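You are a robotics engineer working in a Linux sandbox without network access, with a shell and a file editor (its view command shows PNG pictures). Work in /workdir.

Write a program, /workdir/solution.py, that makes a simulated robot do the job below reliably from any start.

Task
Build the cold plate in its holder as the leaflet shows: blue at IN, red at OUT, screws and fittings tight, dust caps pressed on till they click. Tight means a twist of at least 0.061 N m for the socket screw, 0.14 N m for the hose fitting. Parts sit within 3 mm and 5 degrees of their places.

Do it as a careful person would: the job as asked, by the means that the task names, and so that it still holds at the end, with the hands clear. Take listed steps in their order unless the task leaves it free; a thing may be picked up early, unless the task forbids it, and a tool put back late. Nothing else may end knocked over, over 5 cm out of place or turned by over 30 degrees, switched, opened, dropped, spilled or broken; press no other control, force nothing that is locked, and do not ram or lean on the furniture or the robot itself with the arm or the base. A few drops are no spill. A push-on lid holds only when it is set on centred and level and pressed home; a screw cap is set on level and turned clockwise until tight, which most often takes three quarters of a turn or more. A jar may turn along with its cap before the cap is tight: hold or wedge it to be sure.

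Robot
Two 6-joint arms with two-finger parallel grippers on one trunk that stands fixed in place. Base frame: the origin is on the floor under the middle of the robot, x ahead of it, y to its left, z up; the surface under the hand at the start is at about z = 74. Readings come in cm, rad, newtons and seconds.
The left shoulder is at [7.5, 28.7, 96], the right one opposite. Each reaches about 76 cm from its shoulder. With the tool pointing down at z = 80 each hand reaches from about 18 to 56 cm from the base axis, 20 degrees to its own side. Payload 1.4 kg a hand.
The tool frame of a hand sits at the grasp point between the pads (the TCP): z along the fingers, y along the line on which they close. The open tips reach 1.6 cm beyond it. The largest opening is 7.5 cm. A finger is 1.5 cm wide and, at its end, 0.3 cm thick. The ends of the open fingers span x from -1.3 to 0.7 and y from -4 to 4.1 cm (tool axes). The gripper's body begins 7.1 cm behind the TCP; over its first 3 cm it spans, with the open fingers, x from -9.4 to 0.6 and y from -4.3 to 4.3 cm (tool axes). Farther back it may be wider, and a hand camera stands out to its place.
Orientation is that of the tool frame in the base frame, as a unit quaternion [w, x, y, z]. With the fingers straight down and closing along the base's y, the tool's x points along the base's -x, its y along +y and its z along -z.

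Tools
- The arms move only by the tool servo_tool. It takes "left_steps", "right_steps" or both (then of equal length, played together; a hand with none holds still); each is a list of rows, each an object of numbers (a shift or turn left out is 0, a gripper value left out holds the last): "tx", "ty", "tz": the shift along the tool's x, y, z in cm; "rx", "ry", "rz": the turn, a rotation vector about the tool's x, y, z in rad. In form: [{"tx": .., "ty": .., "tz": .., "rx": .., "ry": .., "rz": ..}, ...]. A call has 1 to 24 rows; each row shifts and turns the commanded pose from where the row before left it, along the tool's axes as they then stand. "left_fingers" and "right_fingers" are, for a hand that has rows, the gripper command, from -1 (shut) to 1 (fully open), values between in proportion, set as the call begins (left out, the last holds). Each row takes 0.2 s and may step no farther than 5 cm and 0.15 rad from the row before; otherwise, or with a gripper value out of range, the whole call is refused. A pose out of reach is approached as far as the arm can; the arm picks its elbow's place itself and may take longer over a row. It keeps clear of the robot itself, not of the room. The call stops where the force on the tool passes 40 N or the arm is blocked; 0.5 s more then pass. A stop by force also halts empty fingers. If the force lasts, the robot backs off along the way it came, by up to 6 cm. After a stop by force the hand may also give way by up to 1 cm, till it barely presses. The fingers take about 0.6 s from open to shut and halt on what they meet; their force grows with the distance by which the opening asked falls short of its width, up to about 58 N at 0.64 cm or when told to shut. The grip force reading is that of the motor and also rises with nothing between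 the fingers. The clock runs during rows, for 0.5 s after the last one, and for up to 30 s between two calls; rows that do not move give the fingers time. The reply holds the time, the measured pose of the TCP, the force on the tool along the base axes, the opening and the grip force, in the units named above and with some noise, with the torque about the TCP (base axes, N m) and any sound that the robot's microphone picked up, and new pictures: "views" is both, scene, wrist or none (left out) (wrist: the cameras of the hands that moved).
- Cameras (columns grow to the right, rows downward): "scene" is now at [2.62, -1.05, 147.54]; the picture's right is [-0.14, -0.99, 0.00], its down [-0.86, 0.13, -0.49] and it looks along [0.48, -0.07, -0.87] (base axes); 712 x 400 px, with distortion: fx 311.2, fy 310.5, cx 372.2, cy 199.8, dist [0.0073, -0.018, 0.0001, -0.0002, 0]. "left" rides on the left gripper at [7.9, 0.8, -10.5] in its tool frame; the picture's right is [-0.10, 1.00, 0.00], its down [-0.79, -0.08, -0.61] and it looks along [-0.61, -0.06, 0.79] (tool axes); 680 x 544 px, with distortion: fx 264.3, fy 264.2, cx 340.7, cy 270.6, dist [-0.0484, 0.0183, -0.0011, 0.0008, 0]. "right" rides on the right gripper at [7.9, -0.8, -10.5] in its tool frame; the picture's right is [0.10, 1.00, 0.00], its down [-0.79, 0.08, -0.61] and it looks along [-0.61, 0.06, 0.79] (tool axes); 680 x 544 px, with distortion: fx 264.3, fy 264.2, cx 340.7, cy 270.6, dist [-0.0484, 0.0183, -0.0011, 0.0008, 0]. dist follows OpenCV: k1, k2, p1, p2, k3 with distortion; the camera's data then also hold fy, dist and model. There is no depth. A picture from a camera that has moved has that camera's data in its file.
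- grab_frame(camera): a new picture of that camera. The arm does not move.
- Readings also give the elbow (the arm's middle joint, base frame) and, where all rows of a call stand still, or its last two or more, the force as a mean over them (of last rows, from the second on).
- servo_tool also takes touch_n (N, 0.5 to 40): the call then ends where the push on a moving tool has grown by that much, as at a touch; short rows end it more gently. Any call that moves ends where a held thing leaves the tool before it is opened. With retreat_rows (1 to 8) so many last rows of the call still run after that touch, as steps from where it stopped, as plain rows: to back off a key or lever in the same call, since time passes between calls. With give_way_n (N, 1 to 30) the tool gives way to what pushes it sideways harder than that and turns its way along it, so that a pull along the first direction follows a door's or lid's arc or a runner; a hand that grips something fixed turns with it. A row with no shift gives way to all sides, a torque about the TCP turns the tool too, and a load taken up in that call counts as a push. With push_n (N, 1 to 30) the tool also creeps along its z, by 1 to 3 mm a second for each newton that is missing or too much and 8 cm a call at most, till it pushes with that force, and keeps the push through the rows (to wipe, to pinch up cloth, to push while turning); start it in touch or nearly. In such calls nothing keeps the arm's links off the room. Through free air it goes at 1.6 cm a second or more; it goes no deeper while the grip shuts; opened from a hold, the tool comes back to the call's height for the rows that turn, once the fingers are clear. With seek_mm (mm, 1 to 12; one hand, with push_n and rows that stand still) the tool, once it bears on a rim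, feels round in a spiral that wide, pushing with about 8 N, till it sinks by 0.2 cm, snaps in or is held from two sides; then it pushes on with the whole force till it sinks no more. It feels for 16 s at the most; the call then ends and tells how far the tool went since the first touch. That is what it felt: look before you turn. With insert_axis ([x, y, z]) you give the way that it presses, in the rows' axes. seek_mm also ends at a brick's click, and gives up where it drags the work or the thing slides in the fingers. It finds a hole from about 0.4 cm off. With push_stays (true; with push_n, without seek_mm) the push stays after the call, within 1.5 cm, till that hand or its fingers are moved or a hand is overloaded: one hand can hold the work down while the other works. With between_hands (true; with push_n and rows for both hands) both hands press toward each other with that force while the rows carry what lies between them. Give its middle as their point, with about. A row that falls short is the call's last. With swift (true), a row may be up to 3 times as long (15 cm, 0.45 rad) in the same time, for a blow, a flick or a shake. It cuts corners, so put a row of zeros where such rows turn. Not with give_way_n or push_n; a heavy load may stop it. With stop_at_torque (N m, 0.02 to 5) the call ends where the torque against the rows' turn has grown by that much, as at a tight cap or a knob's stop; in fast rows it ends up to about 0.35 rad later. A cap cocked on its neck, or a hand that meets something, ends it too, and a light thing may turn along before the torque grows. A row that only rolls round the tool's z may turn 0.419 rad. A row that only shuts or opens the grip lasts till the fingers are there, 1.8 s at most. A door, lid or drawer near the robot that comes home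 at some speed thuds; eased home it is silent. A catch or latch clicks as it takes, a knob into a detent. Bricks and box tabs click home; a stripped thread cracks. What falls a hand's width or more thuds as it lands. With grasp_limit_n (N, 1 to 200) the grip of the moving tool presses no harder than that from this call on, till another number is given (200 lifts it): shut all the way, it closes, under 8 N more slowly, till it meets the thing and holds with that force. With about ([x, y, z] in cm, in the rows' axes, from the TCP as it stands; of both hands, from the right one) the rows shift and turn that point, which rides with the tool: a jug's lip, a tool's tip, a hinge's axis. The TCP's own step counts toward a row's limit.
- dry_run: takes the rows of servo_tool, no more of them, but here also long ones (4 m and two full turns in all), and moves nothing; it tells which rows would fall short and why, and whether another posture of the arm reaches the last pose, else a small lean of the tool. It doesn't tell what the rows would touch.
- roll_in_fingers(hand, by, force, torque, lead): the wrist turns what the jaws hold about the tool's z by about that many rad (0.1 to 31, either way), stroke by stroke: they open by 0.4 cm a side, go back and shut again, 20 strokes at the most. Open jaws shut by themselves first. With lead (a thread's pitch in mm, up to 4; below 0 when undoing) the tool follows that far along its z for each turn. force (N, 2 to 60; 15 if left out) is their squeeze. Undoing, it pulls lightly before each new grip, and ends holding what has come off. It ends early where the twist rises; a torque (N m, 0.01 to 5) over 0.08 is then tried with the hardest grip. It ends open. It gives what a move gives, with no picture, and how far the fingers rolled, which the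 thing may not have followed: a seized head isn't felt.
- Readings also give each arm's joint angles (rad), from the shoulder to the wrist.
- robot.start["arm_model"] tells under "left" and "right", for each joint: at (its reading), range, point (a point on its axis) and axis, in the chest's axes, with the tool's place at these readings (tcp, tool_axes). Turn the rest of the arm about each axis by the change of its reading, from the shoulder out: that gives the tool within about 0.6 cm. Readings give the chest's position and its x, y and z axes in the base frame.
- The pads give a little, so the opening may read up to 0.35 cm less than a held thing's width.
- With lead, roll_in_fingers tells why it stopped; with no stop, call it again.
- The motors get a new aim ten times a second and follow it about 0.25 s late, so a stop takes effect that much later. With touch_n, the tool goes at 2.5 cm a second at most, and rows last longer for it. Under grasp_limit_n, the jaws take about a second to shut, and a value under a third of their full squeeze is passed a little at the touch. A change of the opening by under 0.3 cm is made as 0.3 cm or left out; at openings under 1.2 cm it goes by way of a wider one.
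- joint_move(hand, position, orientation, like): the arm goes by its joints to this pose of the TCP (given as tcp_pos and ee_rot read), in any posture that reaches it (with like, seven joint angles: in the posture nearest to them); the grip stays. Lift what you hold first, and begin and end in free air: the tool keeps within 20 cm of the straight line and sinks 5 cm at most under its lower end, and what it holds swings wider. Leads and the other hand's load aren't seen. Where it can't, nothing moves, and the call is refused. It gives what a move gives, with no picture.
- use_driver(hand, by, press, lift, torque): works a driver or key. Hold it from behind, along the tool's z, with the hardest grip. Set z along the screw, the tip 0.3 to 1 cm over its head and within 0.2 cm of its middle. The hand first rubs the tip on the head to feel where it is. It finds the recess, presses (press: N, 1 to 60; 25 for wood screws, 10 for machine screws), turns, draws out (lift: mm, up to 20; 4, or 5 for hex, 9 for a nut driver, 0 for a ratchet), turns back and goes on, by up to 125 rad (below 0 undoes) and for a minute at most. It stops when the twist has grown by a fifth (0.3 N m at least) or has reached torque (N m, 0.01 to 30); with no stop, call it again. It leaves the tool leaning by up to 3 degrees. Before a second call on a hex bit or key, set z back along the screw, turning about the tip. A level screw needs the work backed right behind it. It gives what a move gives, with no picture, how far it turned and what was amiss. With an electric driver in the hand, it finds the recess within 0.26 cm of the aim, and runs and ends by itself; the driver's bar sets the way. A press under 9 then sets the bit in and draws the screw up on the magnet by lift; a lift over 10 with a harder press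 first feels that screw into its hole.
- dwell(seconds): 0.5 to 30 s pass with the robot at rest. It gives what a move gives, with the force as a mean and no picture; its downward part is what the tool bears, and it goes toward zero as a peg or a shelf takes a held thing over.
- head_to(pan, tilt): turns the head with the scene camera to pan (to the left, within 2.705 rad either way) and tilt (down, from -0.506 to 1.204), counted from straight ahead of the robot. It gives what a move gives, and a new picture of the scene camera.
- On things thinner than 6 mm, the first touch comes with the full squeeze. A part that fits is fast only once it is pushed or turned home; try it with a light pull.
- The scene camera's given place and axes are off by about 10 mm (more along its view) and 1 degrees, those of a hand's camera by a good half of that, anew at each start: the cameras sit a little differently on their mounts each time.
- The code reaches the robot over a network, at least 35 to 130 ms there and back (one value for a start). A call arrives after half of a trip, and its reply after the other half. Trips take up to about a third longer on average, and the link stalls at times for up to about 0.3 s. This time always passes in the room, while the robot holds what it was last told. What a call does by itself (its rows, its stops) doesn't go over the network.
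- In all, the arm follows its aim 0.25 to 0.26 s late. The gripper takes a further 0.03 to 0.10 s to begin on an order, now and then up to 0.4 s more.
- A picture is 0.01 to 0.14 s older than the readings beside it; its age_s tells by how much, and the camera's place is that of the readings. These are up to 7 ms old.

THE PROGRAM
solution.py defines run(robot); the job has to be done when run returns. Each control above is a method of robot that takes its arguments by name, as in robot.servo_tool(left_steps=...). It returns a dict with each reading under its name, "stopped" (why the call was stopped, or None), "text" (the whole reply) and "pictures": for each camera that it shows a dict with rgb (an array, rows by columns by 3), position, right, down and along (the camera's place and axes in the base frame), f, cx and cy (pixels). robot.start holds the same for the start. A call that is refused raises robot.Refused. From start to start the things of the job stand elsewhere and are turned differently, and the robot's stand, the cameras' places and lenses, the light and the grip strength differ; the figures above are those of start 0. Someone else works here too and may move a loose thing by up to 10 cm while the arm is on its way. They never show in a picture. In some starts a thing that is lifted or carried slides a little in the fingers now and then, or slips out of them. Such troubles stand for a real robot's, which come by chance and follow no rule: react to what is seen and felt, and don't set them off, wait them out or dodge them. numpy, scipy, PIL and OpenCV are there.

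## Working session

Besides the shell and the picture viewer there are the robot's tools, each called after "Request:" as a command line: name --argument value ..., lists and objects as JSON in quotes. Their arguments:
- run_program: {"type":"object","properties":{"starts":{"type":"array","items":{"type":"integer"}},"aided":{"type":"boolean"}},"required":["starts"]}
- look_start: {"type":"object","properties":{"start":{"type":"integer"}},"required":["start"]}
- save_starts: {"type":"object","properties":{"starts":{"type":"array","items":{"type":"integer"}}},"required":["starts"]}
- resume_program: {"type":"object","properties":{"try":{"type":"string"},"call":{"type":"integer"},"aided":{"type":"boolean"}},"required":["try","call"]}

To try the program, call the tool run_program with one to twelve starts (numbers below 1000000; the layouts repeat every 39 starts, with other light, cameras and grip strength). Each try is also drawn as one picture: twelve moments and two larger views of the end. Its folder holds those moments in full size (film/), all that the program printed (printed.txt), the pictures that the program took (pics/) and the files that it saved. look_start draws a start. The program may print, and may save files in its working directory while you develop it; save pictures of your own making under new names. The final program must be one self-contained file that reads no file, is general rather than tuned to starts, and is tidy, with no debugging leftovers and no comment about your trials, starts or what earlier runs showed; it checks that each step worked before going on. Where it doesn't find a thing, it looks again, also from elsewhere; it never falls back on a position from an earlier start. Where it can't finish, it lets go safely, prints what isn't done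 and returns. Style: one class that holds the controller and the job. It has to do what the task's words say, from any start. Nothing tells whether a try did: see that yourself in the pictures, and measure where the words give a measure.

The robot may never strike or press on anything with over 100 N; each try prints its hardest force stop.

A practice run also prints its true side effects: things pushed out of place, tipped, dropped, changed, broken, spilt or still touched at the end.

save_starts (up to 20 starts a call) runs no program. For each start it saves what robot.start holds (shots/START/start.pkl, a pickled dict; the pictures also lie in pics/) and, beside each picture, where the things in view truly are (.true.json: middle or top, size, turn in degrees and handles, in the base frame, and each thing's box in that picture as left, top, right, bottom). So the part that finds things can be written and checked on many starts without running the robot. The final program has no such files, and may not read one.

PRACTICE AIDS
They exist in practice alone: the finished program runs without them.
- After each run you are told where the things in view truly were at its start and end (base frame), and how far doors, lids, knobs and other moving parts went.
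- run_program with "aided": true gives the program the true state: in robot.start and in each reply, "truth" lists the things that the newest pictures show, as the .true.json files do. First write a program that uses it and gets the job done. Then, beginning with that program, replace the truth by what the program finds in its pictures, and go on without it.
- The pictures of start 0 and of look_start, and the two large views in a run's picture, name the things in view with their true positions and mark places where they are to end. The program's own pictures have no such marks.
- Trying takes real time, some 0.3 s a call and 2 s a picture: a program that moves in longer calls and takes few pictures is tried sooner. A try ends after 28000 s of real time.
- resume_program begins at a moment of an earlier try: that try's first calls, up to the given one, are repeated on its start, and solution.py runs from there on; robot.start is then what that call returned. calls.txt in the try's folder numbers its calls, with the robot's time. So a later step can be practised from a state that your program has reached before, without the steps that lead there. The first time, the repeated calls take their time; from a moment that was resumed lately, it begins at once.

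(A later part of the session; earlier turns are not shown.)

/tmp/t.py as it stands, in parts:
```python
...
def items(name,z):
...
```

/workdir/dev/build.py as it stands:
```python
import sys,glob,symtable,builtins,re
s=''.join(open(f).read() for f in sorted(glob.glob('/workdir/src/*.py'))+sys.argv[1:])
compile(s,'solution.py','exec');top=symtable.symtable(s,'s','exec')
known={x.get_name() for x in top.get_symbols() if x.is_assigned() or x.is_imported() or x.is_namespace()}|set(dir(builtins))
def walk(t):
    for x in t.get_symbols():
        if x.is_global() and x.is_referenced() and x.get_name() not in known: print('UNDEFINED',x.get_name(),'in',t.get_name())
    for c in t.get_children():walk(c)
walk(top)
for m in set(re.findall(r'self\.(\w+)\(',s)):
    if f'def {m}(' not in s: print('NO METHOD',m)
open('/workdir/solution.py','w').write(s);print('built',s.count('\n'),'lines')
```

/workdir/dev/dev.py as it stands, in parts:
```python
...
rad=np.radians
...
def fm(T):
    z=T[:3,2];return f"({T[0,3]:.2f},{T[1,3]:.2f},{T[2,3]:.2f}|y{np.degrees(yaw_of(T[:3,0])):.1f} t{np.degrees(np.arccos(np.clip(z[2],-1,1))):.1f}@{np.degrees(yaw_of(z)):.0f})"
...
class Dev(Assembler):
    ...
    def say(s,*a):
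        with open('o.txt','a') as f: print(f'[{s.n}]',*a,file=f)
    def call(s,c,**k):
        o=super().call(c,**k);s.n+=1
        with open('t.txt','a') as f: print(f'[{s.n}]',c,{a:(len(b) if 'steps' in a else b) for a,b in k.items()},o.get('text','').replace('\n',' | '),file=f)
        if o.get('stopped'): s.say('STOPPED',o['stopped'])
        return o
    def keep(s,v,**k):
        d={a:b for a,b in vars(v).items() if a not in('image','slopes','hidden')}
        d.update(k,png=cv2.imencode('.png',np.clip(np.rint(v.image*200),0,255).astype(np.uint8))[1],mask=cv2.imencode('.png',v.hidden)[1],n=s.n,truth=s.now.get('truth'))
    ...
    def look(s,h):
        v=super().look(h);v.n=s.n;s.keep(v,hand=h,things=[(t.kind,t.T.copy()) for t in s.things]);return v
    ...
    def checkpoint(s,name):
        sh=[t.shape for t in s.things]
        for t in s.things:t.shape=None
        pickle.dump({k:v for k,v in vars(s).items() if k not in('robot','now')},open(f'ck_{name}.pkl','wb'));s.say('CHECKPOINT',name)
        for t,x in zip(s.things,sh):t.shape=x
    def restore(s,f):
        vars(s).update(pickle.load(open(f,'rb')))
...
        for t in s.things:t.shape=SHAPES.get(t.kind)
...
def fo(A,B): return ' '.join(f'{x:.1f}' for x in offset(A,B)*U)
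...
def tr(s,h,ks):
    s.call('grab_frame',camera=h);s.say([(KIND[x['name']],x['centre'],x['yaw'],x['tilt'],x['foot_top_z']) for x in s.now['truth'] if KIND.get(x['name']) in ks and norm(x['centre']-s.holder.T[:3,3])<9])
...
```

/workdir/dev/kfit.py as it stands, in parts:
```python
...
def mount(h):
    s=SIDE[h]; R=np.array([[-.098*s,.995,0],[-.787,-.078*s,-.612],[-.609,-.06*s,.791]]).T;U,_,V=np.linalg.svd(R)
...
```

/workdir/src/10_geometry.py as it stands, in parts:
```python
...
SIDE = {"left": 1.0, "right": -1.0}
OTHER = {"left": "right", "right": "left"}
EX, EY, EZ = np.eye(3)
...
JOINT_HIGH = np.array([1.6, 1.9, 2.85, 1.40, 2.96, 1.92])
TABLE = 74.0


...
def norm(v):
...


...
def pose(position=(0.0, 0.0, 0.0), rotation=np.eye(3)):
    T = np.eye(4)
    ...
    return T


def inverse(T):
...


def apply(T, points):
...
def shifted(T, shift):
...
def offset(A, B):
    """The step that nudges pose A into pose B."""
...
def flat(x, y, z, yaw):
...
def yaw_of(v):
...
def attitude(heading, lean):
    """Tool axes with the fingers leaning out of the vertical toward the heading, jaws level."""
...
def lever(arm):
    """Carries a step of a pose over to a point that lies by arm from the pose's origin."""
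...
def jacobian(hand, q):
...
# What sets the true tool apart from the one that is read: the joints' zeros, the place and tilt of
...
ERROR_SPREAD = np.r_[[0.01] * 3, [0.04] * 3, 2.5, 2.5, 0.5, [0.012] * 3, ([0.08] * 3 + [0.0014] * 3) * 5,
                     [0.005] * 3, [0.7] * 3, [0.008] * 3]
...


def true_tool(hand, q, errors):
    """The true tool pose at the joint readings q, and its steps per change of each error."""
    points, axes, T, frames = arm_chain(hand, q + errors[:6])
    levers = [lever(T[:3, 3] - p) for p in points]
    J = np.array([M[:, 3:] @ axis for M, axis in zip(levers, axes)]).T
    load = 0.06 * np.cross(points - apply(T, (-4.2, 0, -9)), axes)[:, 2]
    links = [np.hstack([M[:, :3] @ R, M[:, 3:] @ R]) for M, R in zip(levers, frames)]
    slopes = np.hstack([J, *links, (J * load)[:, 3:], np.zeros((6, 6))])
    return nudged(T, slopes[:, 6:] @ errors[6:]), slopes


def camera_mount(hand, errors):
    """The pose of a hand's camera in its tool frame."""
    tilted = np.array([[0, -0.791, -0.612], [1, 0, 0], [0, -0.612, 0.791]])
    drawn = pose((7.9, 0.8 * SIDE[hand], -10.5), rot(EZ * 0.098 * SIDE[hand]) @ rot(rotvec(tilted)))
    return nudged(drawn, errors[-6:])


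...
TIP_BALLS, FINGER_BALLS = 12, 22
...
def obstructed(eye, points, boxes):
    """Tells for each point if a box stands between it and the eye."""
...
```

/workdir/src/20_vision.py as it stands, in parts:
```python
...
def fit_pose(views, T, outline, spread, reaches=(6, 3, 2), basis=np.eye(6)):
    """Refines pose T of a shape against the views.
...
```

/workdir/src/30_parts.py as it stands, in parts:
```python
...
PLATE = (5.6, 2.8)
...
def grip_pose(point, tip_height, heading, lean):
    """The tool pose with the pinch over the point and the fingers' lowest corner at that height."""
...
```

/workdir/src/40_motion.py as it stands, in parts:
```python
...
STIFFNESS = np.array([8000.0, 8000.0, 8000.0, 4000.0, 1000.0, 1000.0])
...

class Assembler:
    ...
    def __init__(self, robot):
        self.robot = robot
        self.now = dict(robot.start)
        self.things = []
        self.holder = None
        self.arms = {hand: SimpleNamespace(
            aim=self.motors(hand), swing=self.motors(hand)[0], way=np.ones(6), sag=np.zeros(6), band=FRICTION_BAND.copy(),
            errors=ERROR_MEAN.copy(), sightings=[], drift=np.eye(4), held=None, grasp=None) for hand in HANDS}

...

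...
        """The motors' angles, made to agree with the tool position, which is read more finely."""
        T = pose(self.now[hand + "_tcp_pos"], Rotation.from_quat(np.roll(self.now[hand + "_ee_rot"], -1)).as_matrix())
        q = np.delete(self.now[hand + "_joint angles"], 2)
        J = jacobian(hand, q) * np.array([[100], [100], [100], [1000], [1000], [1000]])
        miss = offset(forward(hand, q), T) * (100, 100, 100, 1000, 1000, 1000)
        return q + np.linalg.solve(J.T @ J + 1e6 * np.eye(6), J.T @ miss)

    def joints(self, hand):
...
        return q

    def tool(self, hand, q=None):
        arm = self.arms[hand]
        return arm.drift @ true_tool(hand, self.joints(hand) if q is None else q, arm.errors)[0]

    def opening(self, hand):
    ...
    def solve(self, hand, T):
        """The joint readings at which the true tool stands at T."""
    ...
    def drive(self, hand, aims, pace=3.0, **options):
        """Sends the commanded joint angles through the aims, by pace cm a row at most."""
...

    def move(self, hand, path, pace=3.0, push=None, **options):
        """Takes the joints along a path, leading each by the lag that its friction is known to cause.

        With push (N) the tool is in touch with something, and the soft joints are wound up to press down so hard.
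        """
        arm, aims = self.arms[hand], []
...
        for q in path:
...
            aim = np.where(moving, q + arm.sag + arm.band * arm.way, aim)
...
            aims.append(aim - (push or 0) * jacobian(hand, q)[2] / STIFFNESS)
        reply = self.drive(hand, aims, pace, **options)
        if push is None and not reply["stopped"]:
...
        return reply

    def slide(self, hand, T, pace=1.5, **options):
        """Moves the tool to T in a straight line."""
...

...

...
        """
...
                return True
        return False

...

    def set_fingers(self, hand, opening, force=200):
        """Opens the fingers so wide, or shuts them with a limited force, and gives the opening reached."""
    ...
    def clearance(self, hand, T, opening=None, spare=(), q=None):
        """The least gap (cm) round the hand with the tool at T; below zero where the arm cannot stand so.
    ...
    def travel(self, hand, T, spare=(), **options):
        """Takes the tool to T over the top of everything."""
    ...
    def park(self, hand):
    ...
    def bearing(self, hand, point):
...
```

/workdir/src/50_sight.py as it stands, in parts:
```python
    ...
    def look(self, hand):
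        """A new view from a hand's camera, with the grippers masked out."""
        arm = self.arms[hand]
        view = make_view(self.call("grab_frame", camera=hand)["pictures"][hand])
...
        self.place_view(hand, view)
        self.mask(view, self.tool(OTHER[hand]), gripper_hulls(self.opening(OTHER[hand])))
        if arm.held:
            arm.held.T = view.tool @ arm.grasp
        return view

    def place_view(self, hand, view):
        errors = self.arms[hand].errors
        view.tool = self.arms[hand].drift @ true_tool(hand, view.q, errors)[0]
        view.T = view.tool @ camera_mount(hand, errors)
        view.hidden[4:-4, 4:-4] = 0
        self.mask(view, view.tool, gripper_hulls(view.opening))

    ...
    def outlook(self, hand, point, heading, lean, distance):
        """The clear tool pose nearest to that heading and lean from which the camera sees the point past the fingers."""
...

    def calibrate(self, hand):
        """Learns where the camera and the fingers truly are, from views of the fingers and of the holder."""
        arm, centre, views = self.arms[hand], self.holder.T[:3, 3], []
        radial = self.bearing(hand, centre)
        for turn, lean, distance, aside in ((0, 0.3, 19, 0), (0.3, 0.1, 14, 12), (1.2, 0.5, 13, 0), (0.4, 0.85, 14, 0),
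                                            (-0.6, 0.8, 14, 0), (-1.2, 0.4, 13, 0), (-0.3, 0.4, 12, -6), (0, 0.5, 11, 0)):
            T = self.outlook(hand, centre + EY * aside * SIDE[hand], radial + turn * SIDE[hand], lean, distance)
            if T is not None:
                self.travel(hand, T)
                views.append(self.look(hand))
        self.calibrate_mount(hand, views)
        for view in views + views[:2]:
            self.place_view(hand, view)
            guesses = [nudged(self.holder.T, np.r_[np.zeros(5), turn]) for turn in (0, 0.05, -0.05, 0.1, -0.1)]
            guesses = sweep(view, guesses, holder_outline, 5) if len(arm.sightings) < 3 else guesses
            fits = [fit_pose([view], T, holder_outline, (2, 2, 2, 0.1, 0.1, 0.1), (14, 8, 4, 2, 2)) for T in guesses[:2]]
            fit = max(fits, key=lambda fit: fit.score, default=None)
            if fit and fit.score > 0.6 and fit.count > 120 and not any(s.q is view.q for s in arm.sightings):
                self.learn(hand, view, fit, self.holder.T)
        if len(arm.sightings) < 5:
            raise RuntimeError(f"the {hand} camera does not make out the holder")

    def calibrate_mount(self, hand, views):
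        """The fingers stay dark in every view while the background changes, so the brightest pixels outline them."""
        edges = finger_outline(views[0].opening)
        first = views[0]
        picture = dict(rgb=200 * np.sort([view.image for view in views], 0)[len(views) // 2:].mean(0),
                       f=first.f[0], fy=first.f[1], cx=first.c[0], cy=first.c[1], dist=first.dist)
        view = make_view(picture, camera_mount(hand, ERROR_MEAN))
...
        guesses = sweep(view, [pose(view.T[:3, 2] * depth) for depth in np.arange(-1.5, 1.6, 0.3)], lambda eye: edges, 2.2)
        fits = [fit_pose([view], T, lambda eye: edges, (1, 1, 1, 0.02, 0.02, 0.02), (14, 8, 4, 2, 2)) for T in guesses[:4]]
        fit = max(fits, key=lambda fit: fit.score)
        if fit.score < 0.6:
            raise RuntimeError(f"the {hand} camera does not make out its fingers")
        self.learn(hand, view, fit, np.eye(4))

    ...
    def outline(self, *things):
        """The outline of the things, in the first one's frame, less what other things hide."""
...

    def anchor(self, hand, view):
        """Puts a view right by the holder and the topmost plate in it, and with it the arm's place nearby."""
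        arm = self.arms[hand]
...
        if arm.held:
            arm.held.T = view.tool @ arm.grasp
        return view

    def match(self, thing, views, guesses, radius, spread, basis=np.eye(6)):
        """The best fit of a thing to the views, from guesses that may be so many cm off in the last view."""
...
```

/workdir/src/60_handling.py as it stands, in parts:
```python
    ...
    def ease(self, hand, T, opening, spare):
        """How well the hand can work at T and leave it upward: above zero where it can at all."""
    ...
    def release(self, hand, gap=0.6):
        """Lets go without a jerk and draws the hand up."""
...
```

```bash
cd /workdir && cp -r src /tmp/src_bak1 && cat > /tmp/ed.py <<'EOF'
exec(open('/workdir/dev/ed.py').read())
rep('''# each link, the wrist's flex, the play in the first joint, and last the camera's seat on its mount.''','''# each link, the wrist's flex, and last the camera's seat on its mount.''')
rep('''[0.005] * 3, 0.0015, [0.7] * 3''','''[0.005] * 3, [0.7] * 3''')
rep('''ERROR_MEAN = np.r_[np.zeros(45), -0.002, np.zeros(6)]''','''ERROR_MEAN = np.r_[np.zeros(42), -0.002, -0.006, 0, np.zeros(6)]''')
rep('def true_tool(hand, q, swing, errors)','def true_tool(hand, q, errors)')
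rep(' J[:, :1] * swing,','')
rep('arm.way[0], arm.errors','arm.errors',2)
rep('view.q, view.swing, view.opening = self.joints(hand), arm.way[0], self.opening(hand)','view.q, view.opening = self.joints(hand), self.opening(hand)')
rep('view.q, view.swing, errors','view.q, errors')
rep('view.q = view.swing = None','view.q = None')
rep(' swing=view.swing,','')
rep(' sighting.swing,','')
rep('FRICTION_BAND = np.array([0.004, 0.014, 0.010, 0.008, 0.007, 0.006])','FRICTION_BAND = np.array([0.0075, 0.014, 0.009, 0.008, 0.007, 0.006])\nSWING_PLAY = 0.0025')
rep('''        self.arms = {hand: SimpleNamespace(
            aim=self.joints(hand), way''','''        self.arms = {hand: SimpleNamespace(
            aim=self.motors(hand), swing=self.motors(hand)[0], way''')
rep('''    def joints(self, hand):
        """The joint angles,''','''    def motors(self, hand):
        """The motors' angles,''')
rep('''    def tool(self, hand, q=None):''','''    def joints(self, hand):
        """The joint angles; the first joint follows its motor only once its play is taken up."""
        arm, q = self.arms[hand], self.motors(hand)
        q[0] = arm.swing = np.clip(arm.swing, q[0] - SWING_PLAY, q[0] + SWING_PLAY)
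        return q

    def tool(self, hand, q=None):''')
redef('''
    def move(self, hand, path, pace=3.0, push=None, **options):
        """Takes the joints along a path, leading each by the lag that its friction is known to cause.

        With push (N) the tool is in touch with something, and the soft joints are wound up to press down so hard.
        """
        arm, aims = self.arms[hand], []
        last, aim, moved = self.joints(hand), arm.aim, np.zeros(6, bool)
        for q in path:
            turning = (q - last) * arm.way < -0.0008
            moving = turning | ((q - last) * arm.way > 0.0003) | (push is not None)
            arm.swing = last[0] if turning[0] else arm.swing
            arm.way = np.where(turning, -arm.way, arm.way)
            aim = np.where(moving, q + arm.sag + arm.band * arm.way, aim)
            last, moved = np.where(moving, q, last), moved | moving
            aims.append(aim - (push or 0) * jacobian(hand, q)[2] / STIFFNESS)
        reply = self.drive(hand, aims, pace, **options)
        if push is None and not reply["stopped"]:
            short = np.clip(last - self.joints(hand), -0.03, 0.03) * moved
            arm.sag += 0.5 * short
            arm.band = np.clip(arm.band + 0.1 * short * arm.way, 0.6 * FRICTION_BAND, 1.3 * FRICTION_BAND)
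        return reply
''')
redef('''
    def settle(self, hand, T, within=0.06, point=(0.0, 0.0, 0.0), span=3.0):
        """Comes down to T in short strokes, all alike, until a point of the tool lands within so many cm of its place.

        A turn about the vertical counts with the lever span.
        """
        path = [self.solve(hand, shifted(T, height * EZ)) for height in (0.6, 0.3, 0)]
        way = np.where(np.abs(path[2] - path[0]) > 0.0006, np.sign(path[2] - path[0]), 1)
        for attempt in range(10):
            self.move(hand, [path[0] - 0.005 * way] + path)
            miss = offset(self.tool(hand) @ pose(point), T @ pose(point))
            if norm(miss * (1, 1, 0.3, 1, 1, span)) < within * (1 + 0.1 * attempt):
                return True
        return False

    def sink(self, hand, depth):
        """Goes on straight down from where the tool has come to rest, leaving the friction of its joints as it is."""
        arm, T = self.arms[hand], self.tool(hand)
        lead = arm.aim - self.solve(hand, T)
        self.drive(hand, [self.solve(hand, shifted(T, -d * EZ)) + lead for d in np.linspace(0, depth, int(depth / 0.2) + 2)[1:]])
''')
redef('''
    def anchor(self, hand, view):
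        """Puts a view right by the holder and the topmost plate in it, and with it the arm's place nearby."""
        arm = self.arms[hand]
        plate = sorted((t for t in self.things if t.fitted and t.shape.half == PLATE), key=lambda t: t.T[2, 3])[-1:]
        for things, spread, reaches in (([self.holder] + plate, (0.1, 0.1, 0.1, 0.004, 0.004, 0.004), (8, 4, 2, 2)),
                                        (plate, (0.05, 0.05, 0.02, 0.001, 0.001, 0.005), (3, 2))):
            fit = things and fit_pose([view], things[0].T, self.outline(*things), spread, reaches)
            if fit and fit.score > 0.5 and fit.count > 40:
                fix = things[0].T @ inverse(fit.T)
                arm.drift, view.T, view.tool = fix @ arm.drift, fix @ view.T, fix @ view.tool
        if arm.held:
            arm.held.T = view.tool @ arm.grasp
        return view
''')
rep("vars(s).update(pickle.load(open(f,'rb')))","""vars(s).update(pickle.load(open(f,'rb')))
        for h,a in s.arms.items():
            if len(a.errors)==52:a.errors=np.delete(a.errors,45);a.swing=s.motors(h)[0]-a.way[0];a.band[0]=.0075""")
EOF
python /tmp/ed.py; cat > dev/e8.py <<'EOF'
def main(s):
    s.restore('/workdir/runs/024_start8/ck_over.pkl');h='right';o='left';a=s.arms[h];t=a.held
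    M=[t for t in s.things if t.kind=='manifold'][0]
    goal=flat(*apply(M.T,(4.8,-2,1.6)),rad(99));c=goal[:3,3]
    rep=lambda w:(s.say(w,fo(goal,s.tool(h)@a.grasp),s.now[h+'_wrist_force']),tr(s,h,['screw']))
    s.slide(h,shifted(s.tool(h),.5*EZ))
    W=s.outlook(o,c,s.bearing(o,c)-.3,.4,9);s.say(fm(W));s.travel(o,W,left_fingers=1.)
    def stereo():
        vs=[s.anchor(x,s.look(x)) for x in(o,h)];tool=vs[1].tool
        basis=lever(t.T[:3,3]-apply(tool,1.2*EZ))@np.kron(np.eye(2),tool[:3,:3])
        f=fit_pose(vs,t.T,s.outline(t),(.2,.1,.2,.03,.1,.02),(6,3,2,2),basis);s.say('stereo',round(f.score,2),f.count,fo(t.T,f.T),'| at',fo(goal,f.T))
        t.T=f.T;a.grasp=inverse(tool)@f.T
    stereo()
    for i in range(5):
        s.settle(h,shifted(goal,.25*EZ)@inverse(a.grasp),.06,a.grasp[:3,3],0)
        stereo()
        s.sink(h,.8);rep('sunk')
        if i<4:s.slide(h,shifted(s.tool(h),1.2*EZ),.5,push=0)
    s.release(h);tr(s,h,['screw']);t.T=shifted(goal,-1.8*EZ);t.fitted=True
    s.look(h);s.look(o)
    s.checkpoint('in')
EOF
python dev/build.py dev/dev.py dev/e8.py
```

```text
built 1137 lines
```

Request:
resume_program --try "024_start8" --call 288 --aided true

```text
start 8: the program ran to its end; ended at 328 s after 1 calls; force stops 0; side effects: cp screw2 is still touched; picture: runs/030_start8/film.png
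truly, at the start (base frame, cm): copper base plate middle [50.7, 30.4, 74.9], turned -98.0 degrees; skived fin insert middle [40.9, 43.5, 74.6], turned -27.0 degrees; skived fin insert middle [47.0, 16.9, 74.6], turned 69.0 degrees; fibre gasket middle [41.5, 26.0, 75.8], turned -90.0 degrees; manifold block middle [52.4, 47.2, 74.8], turned -88.0 degrees; socket screw middle [48.3, -8.0, 75.7], turned 18.0 degrees; socket screw middle [40.3, 12.6, 74.3], turned -170.0 degrees; socket screw middle [40.5, -11.5, 75.7], turned -90.0 degrees; socket screw middle [45.2, -22.8, 74.3], turned -157.0 degrees; hose fitting middle [41.4, 5.9, 75.1], turned -20.0 degrees; dust cap middle [61.5, 4.9, 74.7], turned -122.0 degrees; hose fitting middle [55.7, -13.1, 75.1], turned 156.0 degrees; dust cap middle [54.0, -7.3, 74.7], turned 116.0 degrees; hex driver middle [50.1, -24.1, 80.9], turned -90.0 degrees; cold plate leaflet middle [72.3, 30.8, 87.3], turned -86.0 degrees
truly, at the end (base frame, cm): copper base plate middle [53.5, 8.0, 75.7], turned 90.0 degrees; fibre gasket middle [53.5, 7.9, 75.7], turned -90.0 degrees; manifold block middle [53.5, 7.9, 76.6], turned -90.0 degrees; socket screw middle [40.3, 12.6, 74.3], turned -170.0 degrees; socket screw middle [51.9, 3.5, 79.5], turned -47.0 degrees; hose fitting middle [41.4, 5.9, 75.1], turned -20.0 degrees; dust cap middle [61.5, 4.9, 74.7], turned -122.0 degrees; hose fitting middle [55.7, -13.1, 75.1], turned 156.0 degrees; dust cap middle [54.0, -7.3, 74.7], turned 116.0 degrees; fansink leaflet middle [75.6, -15.0, 87.3], turned 90.0 degrees; cold plate leaflet middle [72.3, 30.8, 87.3], turned -86.0 degrees
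```

```bash
cd /workdir && cat runs/030_start8/o.txt | cut -c1-200
```

```text
[289] Traceback (most recent call last):
  File "solution.py", line 1098, in run
    try: main(s)
         ~~~~^^^
  File "solution.py", line 1123, in main
    W=s.outlook(o,c,s.bearing(o,c)-.3,.4,9);s.say(fm(W));s.travel(o,W,left_fingers=1.)
                                                  ~~^^^
  File "solution.py", line 1051, in fm
    z=T[:3,2];return f"({T[0,3]:.2f},{T[1,3]:.2f},{T[2,3]:.2f}|y{np.degrees(yaw_of(T[:3,0])):.1f} t{np.degrees(np.arccos(np.clip(z[2],-1,1))):.1f}@{np.degrees(yaw_of(z)):.0f})"
      ~^^^^^^
TypeError: 'NoneType' object is not subscriptable
```

```bash
cd /workdir && cat > /tmp/ed.py <<'EOF'
exec(open('/workdir/dev/ed.py').read())
rep('''    def calibrate(self, hand):''','''    def witness(self, hand, point):
        """Brings a hand's camera to see the point across the other one's line of sight; tells if it could."""
        other = OTHER[hand]
        across = yaw_of(point - apply(self.tool(other), CAMERA))
        balls = self.balls(other, self.joints(other), self.tool(other), self.opening(other))[TIP_BALLS:]
        boxes = [(t.T @ frame, half) for t in self.things if t.shape is None for frame, half in t.boxes]
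        options = itertools.product(self.bearing(hand, point) + np.arange(-1.25, 1.3, 0.25), (16, 19, 22, 26, 31),
                                    (1.0, 0.75), (0, 0.6, -0.6), (0.5, 0.15))
        for bearing, distance, slant, aside, lower in sorted(options, key=lambda o: -min(abs(math.sin(o[0] - across)), 0.9) / o[1]):
            ray = attitude(bearing, slant)[:, 2]
            T = pose(point - distance * ray, attitude(bearing + aside, slant - lower)) @ pose(-CAMERA)
            beside = balls[:, :3] - point
            if (self.clearance(hand, T, 7.5) > 2 and not obstructed(point - distance * ray, point[None], boxes)[0]
                    and np.all(norm(beside - np.minimum(beside @ ray, 0)[:, None] * ray) > balls[:, 3] + 1)):
                self.travel(hand, T, **{hand + "_fingers": 1.0})
                return True
        return False

    def calibrate(self, hand):''')
rep('TABLE = 74.0\n','CAMERA = np.array([7.9, 0.0, -10.5])\nTABLE = 74.0\n')
rep('pose((7.9, 0.8 * SIDE[hand], -10.5),','pose(CAMERA + EY * 0.8 * SIDE[hand],')
EOF
python /tmp/ed.py; sed -i 's/^    W=s.outlook.*/    s.say(s.witness(o,c),fm(s.tool(o)))/' dev/e8.py; python dev/build.py dev/dev.py dev/e8.py
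```

```text
built 1156 lines
```

Request:
resume_program --try "024_start8" --call 288 --aided true

```text
start 8: the program ran to its end; ended at 382 s after 54 calls; force stops 0; side effects: none; picture: runs/031_start8/film.png
truly, at the start (base frame, cm): copper base plate middle [50.7, 30.4, 74.9], turned -98.0 degrees; skived fin insert middle [40.9, 43.5, 74.6], turned -27.0 degrees; skived fin insert middle [47.0, 16.9, 74.6], turned 69.0 degrees; fibre gasket middle [41.5, 26.0, 75.8], turned -90.0 degrees; manifold block middle [52.4, 47.2, 74.8], turned -88.0 degrees; socket screw middle [48.3, -8.0, 75.7], turned 18.0 degrees; socket screw middle [40.3, 12.6, 74.3], turned -170.0 degrees; socket screw middle [40.5, -11.5, 75.7], turned -90.0 degrees; socket screw middle [45.2, -22.8, 74.3], turned -157.0 degrees; hose fitting middle [41.4, 5.9, 75.1], turned -20.0 degrees; dust cap middle [61.5, 4.9, 74.7], turned -122.0 degrees; hose fitting middle [55.7, -13.1, 75.1], turned 156.0 degrees; dust cap middle [54.0, -7.3, 74.7], turned 116.0 degrees; hex driver middle [50.1, -24.1, 80.9], turned -90.0 degrees; cold plate leaflet middle [72.3, 30.8, 87.3], turned -86.0 degrees
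truly, at the end (base frame, cm): copper base plate middle [53.5, 8.0, 75.7], turned 90.0 degrees; skived fin insert middle [53.5, 5.9, 76.0], turned -91.0 degrees; skived fin insert middle [53.5, 10.0, 76.0], turned 89.0 degrees; fibre gasket middle [53.5, 7.9, 75.7], turned -90.0 degrees; manifold block middle [53.5, 7.9, 76.6], turned -90.0 degrees; socket screw middle [48.3, -8.0, 75.7], turned 18.0 degrees; socket screw middle [40.3, 12.6, 74.3], turned -170.0 degrees; socket screw middle [51.5, 3.2, 76.9], turned -46.0 degrees; socket screw middle [45.2, -22.8, 74.3], turned -157.0 degrees; hose fitting middle [41.4, 5.9, 75.1], turned -20.0 degrees; dust cap middle [61.5, 4.9, 74.7], turned -122.0 degrees; hose fitting middle [55.7, -13.1, 75.1], turned 156.0 degrees; dust cap middle [54.0, -7.3, 74.7], turned 116.0 degrees; hex driver middle [50.1, -24.1, 80.9], turned -90.0 degrees; fansink leaflet middle [75.6, -15.0, 87.3], turned 90.0 degrees; cold plate leaflet middle [72.3, 30.8, 87.3], turned -86.0 degrees
```

```bash
cd /workdir && cat runs/031_start8/o.txt | cut -c1-200
```

```text
[290] True (46.78,10.79,89.56|y121.9 t132.5@-59)
[291] anchor 0.4 1.1 0.7 -0.1 -0.1 0.0
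[292] anchor -0.7 0.2 -0.8 0.1 -0.1 -0.1
[292] stereo 0.84 82 0.9 1.0 -0.2 0.9 -0.8 0.0 | at 3.5 3.5 9.1 0.9 -1.2 0.2
[295] settle True 3 calls -0.4 -0.1 -0.8 -0.1 0.2 -0.1
[296] anchor 0.3 1.5 0.7 -0.1 -0.1 0.1
[297] anchor 0.5 -0.2 0.6 0.0 -0.1 -0.0
[297] stereo 0.9 73 -0.2 -0.3 0.1 -0.4 0.4 -0.0 | at 0.5 -0.8 3.2 -0.5 0.5 -0.1
[298] sunk 0.6 -0.7 -2.6 -0.6 0.5 -0.1 [0.7, 1.1, 1.1]
[299] [('screw', [51.6, 3.1, 78.4], -47.0, 2, [77.0, 79.8])]
[305] settle True 5 calls -0.4 -0.5 -1.3 -0.1 0.2 0.0
[306] anchor 0.3 1.6 1.0 -0.1 -0.1 0.2
[307] anchor 0.0 -0.4 0.4 0.0 -0.1 0.0
[307] stereo 0.84 79 0.3 0.3 -0.0 0.4 -0.5 -0.0 | at -0.7 -0.4 1.0 0.3 -0.3 0.1
[308] sunk 0.4 0.6 -1.1 0.7 -0.7 0.1 [0.5, 0.4, 1.5]
[309] [('screw', [51.6, 3.2, 78.6], -47.0, 1, [77.2, 79.9])]
[313] settle True 3 calls -0.2 0.2 1.5 -0.0 -0.0 -0.1
[314] anchor 0.3 1.7 1.3 -0.1 -0.0 0.2
[315] anchor -0.0 -0.6 0.5 0.0 -0.1 0.0
[315] stereo 0.85 80 0.1 0.1 -0.3 -0.1 0.1 0.0 | at -0.1 0.1 3.9 -0.1 0.1 -0.1
[316] sunk -1.2 -0.6 -5.0 -0.3 0.4 -0.0 [0.2, -0.1, 1.1]
[317] [('screw', [51.4, 3.1, 78.2], -47.0, 2, [76.9, 79.6])]
[323] settle True 5 calls -0.0 -0.2 2.1 -0.1 0.1 -0.0
[324] anchor 0.2 1.6 1.5 -0.0 -0.0 0.2
[325] anchor 0.0 -0.7 0.7 -0.0 -0.0 -0.0
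[325] stereo 0.86 81 0.1 0.1 0.1 0.2 -0.3 -0.0 | at 0.0 -0.2 4.9 0.1 -0.1 -0.1
[326] sunk 0.5 0.2 0.9 0.4 -0.4 -0.1 [0.5, 0.6, 0.2]
[327] [('screw', [51.6, 3.2, 78.8], -47.0, 1, [77.4, 80.1])]
[332] settle True 4 calls -0.0 -0.5 -1.7 -0.1 0.0 -0.1
[333] anchor 0.2 1.8 1.6 0.0 0.0 0.3
[334] anchor 0.2 -0.8 0.9 -0.0 -0.0 -0.0
[334] stereo 0.86 79 0.1 0.1 -0.0 0.0 -0.0 -0.0 | at 0.2 -0.6 1.0 -0.1 0.0 -0.1
[335] sunk -0.5 -0.9 -6.0 -0.1 0.1 -0.1 [-0.7, -0.6, 1.2]
[336] [('screw', [51.5, 3.1, 78.1], -47.0, 1, [76.7, 79.5])]
[340] [('screw', [51.5, 3.2, 76.9], -46.0, 0, [75.5, 78.2])]
[342] CHECKPOINT in
```

```bash
cd /workdir && cat > /tmp/ed.py <<'EOF'
exec(open('/workdir/dev/ed.py').read())
rep("""        if o.get('stopped'): s.say('STOPPED',o['stopped'])""","""        if o.get('stopped'): s.say('STOPPED',o['stopped'])
        x=[l for l in o.get('text','').split('\\n') if not l.startswith(('left_','right_','chest','head pan','clock','taken'))]
        if x: s.say('TEXT',x,[k for k in o if not k.startswith(('left_','right_','chest','head pan','clock','text','stopped','pictures','truth'))])""")
EOF
python /tmp/ed.py; cat > dev/e10.py <<'EOF'
def main(s):
    s.restore('/workdir/runs/031_start8/ck_in.pkl');h='right';a=s.arms[h]
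    M=[t for t in s.things if t.kind=='manifold'][0];t=[t for t in s.things if t.kind=='screw' and t.fitted][0]
    c=apply(M.T,(4.8,-2,1.6));s.park('left');r=s.bearing(h,c)
    for lean in (.3,.45,.6,.75,.9):
        s.say(lean,''.join('#' if s.ease(h,grip_pose(c,c[2]+.1,r+x,lean),1.8,[t,M])>0 else '.' for x in np.arange(-2,2.01,.1)))
    lean=.6;G=lambda x,z=.15:grip_pose(c,c[2]+z,r+x,lean)
    s.travel(h,G(1.1,2),[t]);s.set_fingers(h,1.8);s.anchor(h,s.look(h));s.slide(h,G(1.1))
    xs=np.linspace(1.1,-1.1,18)
    for i in range(18):
        e0=fo(G(1.1),s.tool(h))[:14];w=s.set_fingers(h,0,10)
        s.move(h,[s.solve(h,G(x)) for x in xs[1:]],push=0);e1=fo(G(-1.1),s.tool(h));tq=s.now[h+'_ft_torque'][2];gf=s.now[h+'_gripper_force']
        s.set_fingers(h,1.8);s.move(h,[s.solve(h,G(x)) for x in xs[::-1]])
        s.call('grab_frame',camera=h);x=[x for x in s.now['truth'] if x['name']=='socket screw' and norm(x['centre']-c)<3]
        s.say(i,e0,'|',w,gf,'|',e1,tq,[(y['centre'][2],y['yaw'],y['foot_top_z'][0]) for y in x])
        s.checkpoint(f't{i}') if i in(8,12,17) else 0
    s.say(x)
    s.slide(h,G(1.1,3))
EOF
python dev/build.py dev/dev.py dev/e10.py
```

```text
built 1155 lines
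```

Request:
resume_program --try "031_start8" --call 342 --aided true

```text
start 8: the program ran to its end; ended at 619 s after 115 calls; force stops 0; side effects: none; picture: runs/032_start8/film.png
truly, at the start (base frame, cm): copper base plate middle [50.7, 30.4, 74.9], turned -98.0 degrees; skived fin insert middle [40.9, 43.5, 74.6], turned -27.0 degrees; skived fin insert middle [47.0, 16.9, 74.6], turned 69.0 degrees; fibre gasket middle [41.5, 26.0, 75.8], turned -90.0 degrees; manifold block middle [52.4, 47.2, 74.8], turned -88.0 degrees; socket screw middle [48.3, -8.0, 75.7], turned 18.0 degrees; socket screw middle [40.3, 12.6, 74.3], turned -170.0 degrees; socket screw middle [40.5, -11.5, 75.7], turned -90.0 degrees; socket screw middle [45.2, -22.8, 74.3], turned -157.0 degrees; hose fitting middle [41.4, 5.9, 75.1], turned -20.0 degrees; dust cap middle [61.5, 4.9, 74.7], turned -122.0 degrees; hose fitting middle [55.7, -13.1, 75.1], turned 156.0 degrees; dust cap middle [54.0, -7.3, 74.7], turned 116.0 degrees; hex driver middle [50.1, -24.1, 80.9], turned -90.0 degrees; cold plate leaflet middle [72.3, 30.8, 87.3], turned -86.0 degrees
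truly, at the end (base frame, cm): copper base plate middle [53.5, 8.0, 75.7], turned 90.0 degrees; skived fin insert middle [53.5, 10.0, 76.0], turned 90.0 degrees; fibre gasket middle [53.5, 8.0, 75.7], turned -90.0 degrees; manifold block middle [53.5, 8.0, 76.6], turned -90.0 degrees; socket screw middle [48.3, -8.0, 75.7], turned 18.0 degrees; socket screw middle [40.3, 12.6, 74.3], turned -170.0 degrees; socket screw middle [51.5, 3.2, 76.5], turned -61.0 degrees; socket screw middle [45.2, -22.8, 74.3], turned -157.0 degrees; hose fitting middle [41.4, 5.9, 75.1], turned -20.0 degrees; dust cap middle [61.5, 4.9, 74.7], turned -122.0 degrees; hose fitting middle [55.7, -13.1, 75.1], turned 156.0 degrees; dust cap middle [54.0, -7.3, 74.7], turned 116.0 degrees; hex driver middle [50.1, -24.1, 80.9], turned -90.0 degrees; fansink leaflet middle [75.6, -15.0, 87.3], turned 90.0 degrees; cold plate leaflet middle [72.3, 30.8, 87.3], turned -86.0 degrees
```

```bash
cd /workdir && cat runs/032_start8/o.txt | cut -c1-400
```

```text
[343] TEXT ["left joints allow a turn about the tool's z of: [2.094, -2.269]"] ["left joints allow a turn about the tool's z of"]
[343] 0.3 .........................................
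[343] 0.45 ..........#####################..........
[343] 0.6 .........#######################.........
[343] 0.75 ........#########################........
[343] 0.9 ........#########################........
[344] TEXT ["right joints allow a turn about the tool's z of: [0.349, -0.873]"] ["right joints allow a turn about the tool's z of"]
[345] TEXT ["right joints allow a turn about the tool's z of: [0.349, -0.873]"] ["right joints allow a turn about the tool's z of"]
[346] anchor 0.4 -0.4 -0.3 0.1 0.2 0.1
[347] TEXT ["right joints allow a turn about the tool's z of: [0.524, -0.873]"] ["right joints allow a turn about the tool's z of"]
[348] TEXT ["right joints allow a turn about the tool's z of: [0.524, -0.873]"] ["right joints allow a turn about the tool's z of"]
[349] TEXT ["right joints allow a turn about the tool's z of: [0.524, -0.873]"] ["right joints allow a turn about the tool's z of"]
[350] TEXT ["right joints allow a turn about the tool's z of: [0.873, -0.349]"] ["right joints allow a turn about the tool's z of"]
[351] TEXT ["right joints allow a turn about the tool's z of: [0.873, -0.349]"] ["right joints allow a turn about the tool's z of"]
[352] TEXT ["right joints allow a turn about the tool's z of: [0.524, -0.873]"] ["right joints allow a turn about the tool's z of"]
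[353] 0 -1.3 -0.7 -0.5 | 0.68 37.4 | -0.1 -0.8 -1.2 -0.1 0.4 0.3 0.07 [(76.8, -172.0, 75.5)]
[354] TEXT ["right joints allow a turn about the tool's z of: [0.524, -0.873]"] ["right joints allow a turn about the tool's z of"]
[355] TEXT ["right joints allow a turn about the tool's z of: [0.524, -0.873]"] ["right joints allow a turn about the tool's z of"]
[356] TEXT ["right joints allow a turn about the tool's z of: [0.873, -0.349]"] ["right joints allow a turn about the tool's z of"]
[357] TEXT ["right joints allow a turn about the tool's z of: [0.873, -0.349]"] ["right joints allow a turn about the tool's z of"]
[358] TEXT ["right joints allow a turn about the tool's z of: [0.524, -0.873]"] ["right joints allow a turn about the tool's z of"]
[359] 1 0.5 0.4 0.7 0. | 0.68 36.3 | 1.0 -1.3 0.1 0.1 0.1 -0.1 0.05 [(76.8, 64.0, 75.5)]
[360] TEXT ["right joints allow a turn about the tool's z of: [0.524, -0.873]"] ["right joints allow a turn about the tool's z of"]
[361] TEXT ["right joints allow a turn about the tool's z of: [0.524, -0.873]"] ["right joints allow a turn about the tool's z of"]
[362] TEXT ["right joints allow a turn about the tool's z of: [0.873, -0.349]"] ["right joints allow a turn about the tool's z of"]
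[363] TEXT ["right joints allow a turn about the tool's z of: [0.873, -0.349]"] ["right joints allow a turn about the tool's z of"]
[364] TEXT ["right joints allow a turn about the tool's z of: [0.524, -0.873]"] ["right joints allow a turn about the tool's z of"]
[365] 2 -0.4 0.6 0.7 0 | 0.68 36.9 | 1.3 -1.4 0.0 0.0 0.2 -0.2 0.02 [(76.8, -60.0, 75.4)]
[366] TEXT ["right joints allow a turn about the tool's z of: [0.524, -0.873]"] ["right joints allow a turn about the tool's z of"]
[367] TEXT ["right joints allow a turn about the tool's z of: [0.524, -0.873]"] ["right joints allow a turn about the tool's z of"]
[368] TEXT ["right joints allow a turn about the tool's z of: [0.873, -0.349]"] ["right joints allow a turn about the tool's z of"]
[369] TEXT ["right joints allow a turn about the tool's z of: [0.873, -0.349]"] ["right joints allow a turn about the tool's z of"]
[370] TEXT ["right joints allow a turn about the tool's z of: [0.524, -0.873]"] ["right joints allow a turn about the tool's z of"]
[371] 3 0.6 0.3 -0.2 0 | 0.68 37.9 | 0.6 -1.1 -1.0 -0.2 0.4 0.1 0.02 [(76.7, 176.0, 75.4)]
[372] TEXT ["right joints allow a turn about the tool's z of: [0.524, -0.873]"] ["right joints allow a turn about the tool's z of"]
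[373] TEXT ["right joints allow a turn about the tool's z of: [0.524, -0.873]"] ["right joints allow a turn about the tool's z of"]
[374] TEXT ["right joints allow a turn about the tool's z of: [0.873, -0.349]"] ["right joints allow a turn about the tool's z of"]
[375] TEXT ["right joints allow a turn about the tool's z of: [0.873, -0.349]"] ["right joints allow a turn about the tool's z of"]
[376] TEXT ["right joints allow a turn about the tool's z of: [0.524, -0.873]"] ["right joints allow a turn about the tool's z of"]
[377] 4 -0.1 0.5 0.1 - | 0.76 8.5 | -0.2 -0.8 -0.9 -0.3 0.9 0.3 0.04 [(76.7, 57.0, 75.4)]
[378] TEXT ["right joints allow a turn about the tool's z of: [0.524, -0.873]"] ["right joints allow a turn about the tool's z of"]
[379] TEXT ["right joints allow a turn about the tool's z of: [0.524, -0.873]"] ["right joints allow a turn about the tool's z of"]
[380] TEXT ["right joints allow a turn about the tool's z of: [0.873, -0.349]"] ["right joints allow a turn about the tool's z of"]
[381] TEXT ["right joints allow a turn about the tool's z of: [0.873, -0.349]"] ["right joints allow a turn about the tool's z of"]
[382] TEXT ["right joints allow a turn about the tool's z of: [0.524, -0.873]"] ["right joints allow a turn about the tool's z of"]
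[383] 5 0.7 -0.5 0.0 - | 0.72 27.8 | 0.2 -0.8 -0.9 -0.1 0.6 0.5 0.06 [(76.7, -66.0, 75.3)]
[384] TEXT ["right joints allow a turn about the tool's z of: [0.524, -0.873]"] ["right joints allow a turn about the tool's z of"]
[385] TEXT ["right joints allow a turn about the tool's z of: [0.524, -0.873]"] ["right joints allow a turn about the tool's z of"]
[386] TEXT ["right joints allow a turn about the tool's z of: [0.873, -0.349]"] ["right joints allow a turn about the tool's z of"]
[387] TEXT ["right joints allow a turn about the tool's z of: [0.873, -0.349]"] ["right joints allow a turn about the tool's z of"]
[388] TEXT ["right joints allow a turn about the tool's z of: [0.349, -0.873]"] ["right joints allow a turn about the tool's z of"]
[389] 6 -0.3 -0.5 0.1  | 0.68 35.4 | -0.0 -0.5 -0.2 -0.2 0.6 0.0 0.0 [(76.7, 172.0, 75.3)]
[390] TEXT ["right joints allow a turn about the tool's z of: [0.349, -0.873]"] ["right joints allow a turn about the tool's z of"]
[391] TEXT ["right joints allow a turn about the tool's z of: [0.349, -0.873]"] ["right joints allow a turn about the tool's z of"]
[392] TEXT ["right joints allow a turn about the tool's z of: [0.873, -0.349]"] ["right joints allow a turn about the tool's z of"]
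[393] TEXT ["right joints allow a turn about the tool's z of: [0.873, -0.349]"] ["right joints allow a turn about the tool's z of"]
[394] TEXT ["right joints allow a turn about the tool's z of: [0.524, -0.873]"] ["right joints allow a turn about the tool's z of"]
[395] 7 0.1 1.2 -0.2 - | 0.72 36.3 | 0.9 -1.0 -1.0 -0.1 0.3 0.1 0.02 [(76.6, 49.0, 75.3)]
[396] TEXT ["right joints allow a turn about the tool's z of: [0.524, -0.873]"] ["right joints allow a turn about the tool's z of"]
[397] TEXT ["right joints allow a turn about the tool's z of: [0.524, -0.873]"] ["right joints allow a turn about the tool's z of"]
[398] TEXT ["right joints allow a turn about the tool's z of: [0.873, -0.349]"] ["right joints allow a turn about the tool's z of"]
[399] TEXT ["right joints allow a turn about the tool's z of: [0.873, -0.349]"] ["right joints allow a turn about the tool's z of"]
[400] TEXT ["right joints allow a turn about the tool's z of: [0.349, -0.873]"] ["right joints allow a turn about the tool's z of"]
[401] 8 -0.4 0.4 0.1 0 | 0.72 36.5 | 0.5 -1.0 -0.9 -0.2 0.3 0.2 0.06 [(76.6, -74.0, 75.3)]
[401] CHECKPOINT t8
[402] TEXT ["right joints allow a turn about the tool's z of: [0.349, -0.873]"] ["right joints allow a turn about the tool's z of"]
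[403] TEXT ["right joints allow a turn about the tool's z of: [0.349, -0.873]"] ["right joints allow a turn about the tool's z of"]
[404] TEXT ["right joints allow a turn about the tool's z of: [0.873, -0.349]"] ["right joints allow a turn about the tool's z of"]
[405] TEXT ["right joints allow a turn about the tool's z of: [0.873, -0.349]"] ["right joints allow a turn about the tool's z of"]
[406] TEXT ["right joints allow a turn about the tool's z of: [0.524, -0.873]"] ["right joints allow a turn about the tool's z of"]
[407] 9 0.6 -0.1 0.3 0 | 0.72 35.8 | 0.2 -0.6 -0.6 -0.2 0.7 0.2 0.04 [(76.6, 164.0, 75.2)]
[408] TEXT ["right joints allow a turn about the tool's z of: [0.524, -0.873]"] ["right joints allow a turn about the tool's z of"]
[409] TEXT ["right joints allow a turn about the tool's z of: [0.524, -0.873]"] ["right joints allow a turn about the tool's z of"]
[410] TEXT ["right joints allow a turn about the tool's z of: [0.873, -0.349]"] ["right joints allow a turn about the tool's z of"]
[411] TEXT ["right joints allow a turn about the tool's z of: [0.873, -0.349]"] ["right joints allow a turn about the tool's z of"]
[412] TEXT ["right joints allow a turn about the tool's z of: [0.349, -0.873]"] ["right joints allow a turn about the tool's z of"]
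[413] 10 -0.6 0.6 -0.4  | 0.72 33.5 | 0.6 -0.7 -0.5 -0.3 0.4 0.2 0.06 [(76.6, 41.0, 75.2)]
[414] TEXT ["right joints allow a turn about the tool's z of: [0.349, -0.873]"] ["right joints allow a turn about the tool's z of"]
[415] TEXT ["right joints allow a turn about the tool's z of: [0.349, -0.873]"] ["right joints allow a turn about the tool's z of"]
[416] TEXT ["right joints allow a turn about the tool's z of: [0.873, -0.349]"] ["right joints allow a turn about the tool's z of"]
[417] TEXT ["right joints allow a turn about the tool's z of: [0.873, -0.349]"] ["right joints allow a turn about the tool's z of"]
[418] TEXT ["right joints allow a turn about the tool's z of: [0.524, -0.873]"] ["right joints allow a turn about the tool's z of"]
[419] 11 0.4 0.7 -0.1 0 | 0.72 33.1 | 0.7 -0.9 -0.9 -0.3 0.5 0.7 0.12 [(76.5, -49.0, 75.2)]
[420] TEXT ["right joints allow a turn about the tool's z of: [0.524, -0.873]"] ["right joints allow a turn about the tool's z of"]
[421] TEXT ["right joints allow a turn about the tool's z of: [0.524, -0.873]"] ["right joints allow a turn about the tool's z of"]
[422] STOPPED stopped in row 16 (right hand): the held thing left the tool; the commanded pose is now the measured one
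[422] TEXT ["right joints allow a turn about the tool's z of: [1.222, -2.793]", 'stopped in row 16 (right hand): the held thing left the tool; the commanded pose is now the measured one'] ["right joints allow a turn about the tool's z of"]
[423] TEXT ["right joints allow a turn about the tool's z of: [1.222, -2.793]"] ["right joints allow a turn about the tool's z of"]
[424] TEXT ["right joints allow a turn about the tool's z of: [0.524, -0.873]"] ["right joints allow a turn about the tool's z of"]
[425] 12 -0.4 -0.0 -0.1 | 0.68 0.0 | 2.0 0.6 4.3 0.1 -0.4 20.8 0.0 [(76.5, -55.0, 75.2)]
[425] CHECKPOINT t12
[426] TEXT ["right joints allow a turn about the tool's z of: [0.524, -0.873]"] ["right joints allow a turn about the tool's z of"]
[427] TEXT ["right joints allow a turn about the tool's z of: [0.524, -0.873]"] ["right joints allow a turn about the tool's z of"]
[428] STOPPED stopped in row 15 (right hand): the held thing left the tool; the commanded pose is now the measured one
[428] TEXT ["right joints allow a turn about the tool's z of: [1.396, -2.618]", 'stopped in row 15 (right hand): the held thing left the tool; the commanded pose is now the measured one'] ["right joints allow a turn about the tool's z of"]
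[429] TEXT ["right joints allow a turn about the tool's z of: [1.396, -2.618]"] ["right joints allow a turn about the tool's z of"]
[430] TEXT ["right joints allow a turn about the tool's z of: [0.524, -0.873]"] ["right joints allow a turn about the tool's z of"]
[431] 13 -0.9 -1.0 -0.6 | 0.68 33.7 | 4.5 1.2 3.9 0.7 -1.7 30.4 -0.03 [(76.5, -56.0, 75.2)]
[432] TEXT ["right joints allow a turn about the tool's z of: [0.524, -0.873]"] ["right joints allow a turn about the tool's z of"]
[433] TEXT ["right joints allow a turn about the tool's z of: [0.524, -0.873]"] ["right joints allow a turn about the tool's z of"]
[434] STOPPED stopped in row 15 (right hand): the held thing left the tool; the commanded pose is now the measured one
[434] TEXT ["right joints allow a turn about the tool's z of: [1.222, -2.793]", 'stopped in row 15 (right hand): the held thing left the tool; the commanded pose is now the measured one'] ["right joints allow a turn about the tool's z of"]
[435] TEXT ["right joints allow a turn about the tool's z of: [1.222, -2.793]"] ["right joints allow a turn about the tool's z of"]
[436] TEXT ["right joints allow a turn about the tool's z of: [0.524, -0.873]"] ["right joints allow a turn about the tool's z of"]
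[437] 14 -0.4 -0.5 -0.5 | 0.68 0.0 | 5.1 1.6 3.8 0.7 -1.3 20.7 -0.02 [(76.5, -57.0, 75.2)]
[438] TEXT ["right joints allow a turn about the tool's z of: [0.524, -0.873]"] ["right joints allow a turn about the tool's z of"]
[439] TEXT ["right joints allow a turn about the tool's z of: [0.524, -0.873]"] ["right joints allow a turn about the tool's z of"]
[440] STOPPED stopped in row 14 (right hand): the held thing left the tool; the commanded pose is now the measured one
[440] TEXT ["right joints allow a turn about the tool's z of: [1.396, -2.793]", 'stopped in row 14 (right hand): the held thing left the tool; the commanded pose is now the measured one'] ["right joints allow a turn about the tool's z of"]
[441] TEXT ["right joints allow a turn about the tool's z of: [1.396, -2.793]"] ["right joints allow a turn about the tool's z of"]
[442] TEXT ["right joints allow a turn about the tool's z of: [0.524, -0.873]"] ["right joints allow a turn about the tool's z of"]
[443] 15 0.5 -0.1 -0.2  | 0.68 0.0 | 2.9 -0.4 4.2 0.3 -0.9 26.5 -0.03 [(76.5, -58.0, 75.2)]
[444] TEXT ["right joints allow a turn about the tool's z of: [0.524, -0.873]"] ["right joints allow a turn about the tool's z of"]
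[445] TEXT ["right joints allow a turn about the tool's z of: [0.524, -0.873]"] ["right joints allow a turn about the tool's z of"]
[446] STOPPED stopped in row 9 (right hand): the held thing left the tool; the commanded pose is now the measured one
[446] TEXT ["right joints allow a turn about the tool's z of: [2.269, -1.92]", 'stopped in row 9 (right hand): the held thing left the tool; the commanded pose is now the measured one'] ["right joints allow a turn about the tool's z of"]
[447] TEXT ["right joints allow a turn about the tool's z of: [2.269, -1.92]"] ["right joints allow a turn about the tool's z of"]
[448] TEXT ["right joints allow a turn about the tool's z of: [2.618, -1.396]"] ["right joints allow a turn about the tool's z of"]
[449] TEXT ["right joints allow a turn about the tool's z of: [0.524, -0.873]"] ["right joints allow a turn about the tool's z of"]
[450] 16 -0.2 1.3 -0.4  | 0.68 40.2 | 3.4 -0.3 1.5 0.2 -1.4 74.4 0.02 [(76.5, -63.0, 75.2)]
[451] TEXT ["right joints allow a turn about the tool's z of: [0.524, -0.873]"] ["right joints allow a turn about the tool's z of"]
[452] TEXT ["right joints allow a turn about the tool's z of: [0.524, -0.873]"] ["right joints allow a turn about the tool's z of"]
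[453] STOPPED stopped in row 15 (right hand): the held thing left the tool; the commanded pose is now the measured one
[453] TEXT ["right joints allow a turn about the tool's z of: [1.222, -2.793]", 'stopped in row 15 (right hand): the held thing left the tool; the commanded pose is now the measured one'] ["right joints allow a turn about the tool's z of"]
[454] TEXT ["right joints allow a turn about the tool's z of: [1.222, -2.793]"] ["right joints allow a turn about the tool's z of"]
[455] TEXT ["right joints allow a turn about the tool's z of: [0.349, -0.873]"] ["right joints allow a turn about the tool's z of"]
[456] 17 -0.0 -0.4 0.3  | 0.76 40.7 | 5.3 0.5 3.8 0.5 -0.8 20.1 -0.05 [(76.5, -61.0, 75.2)]
[456] CHECKPOINT t17
[456] [{'name': 'socket screw', 'centre': [51.5, 3.2, 76.5], 'size': [0.8, 0.8, 2.7], 'yaw': -61.0, 'tilt': 0, 'foot_top_z': [75.2, 77.9]}]
[457] TEXT ["right joints allow a turn about the tool's z of: [0.349, -0.873]"] ["right joints allow a turn about the tool's z of"]
```

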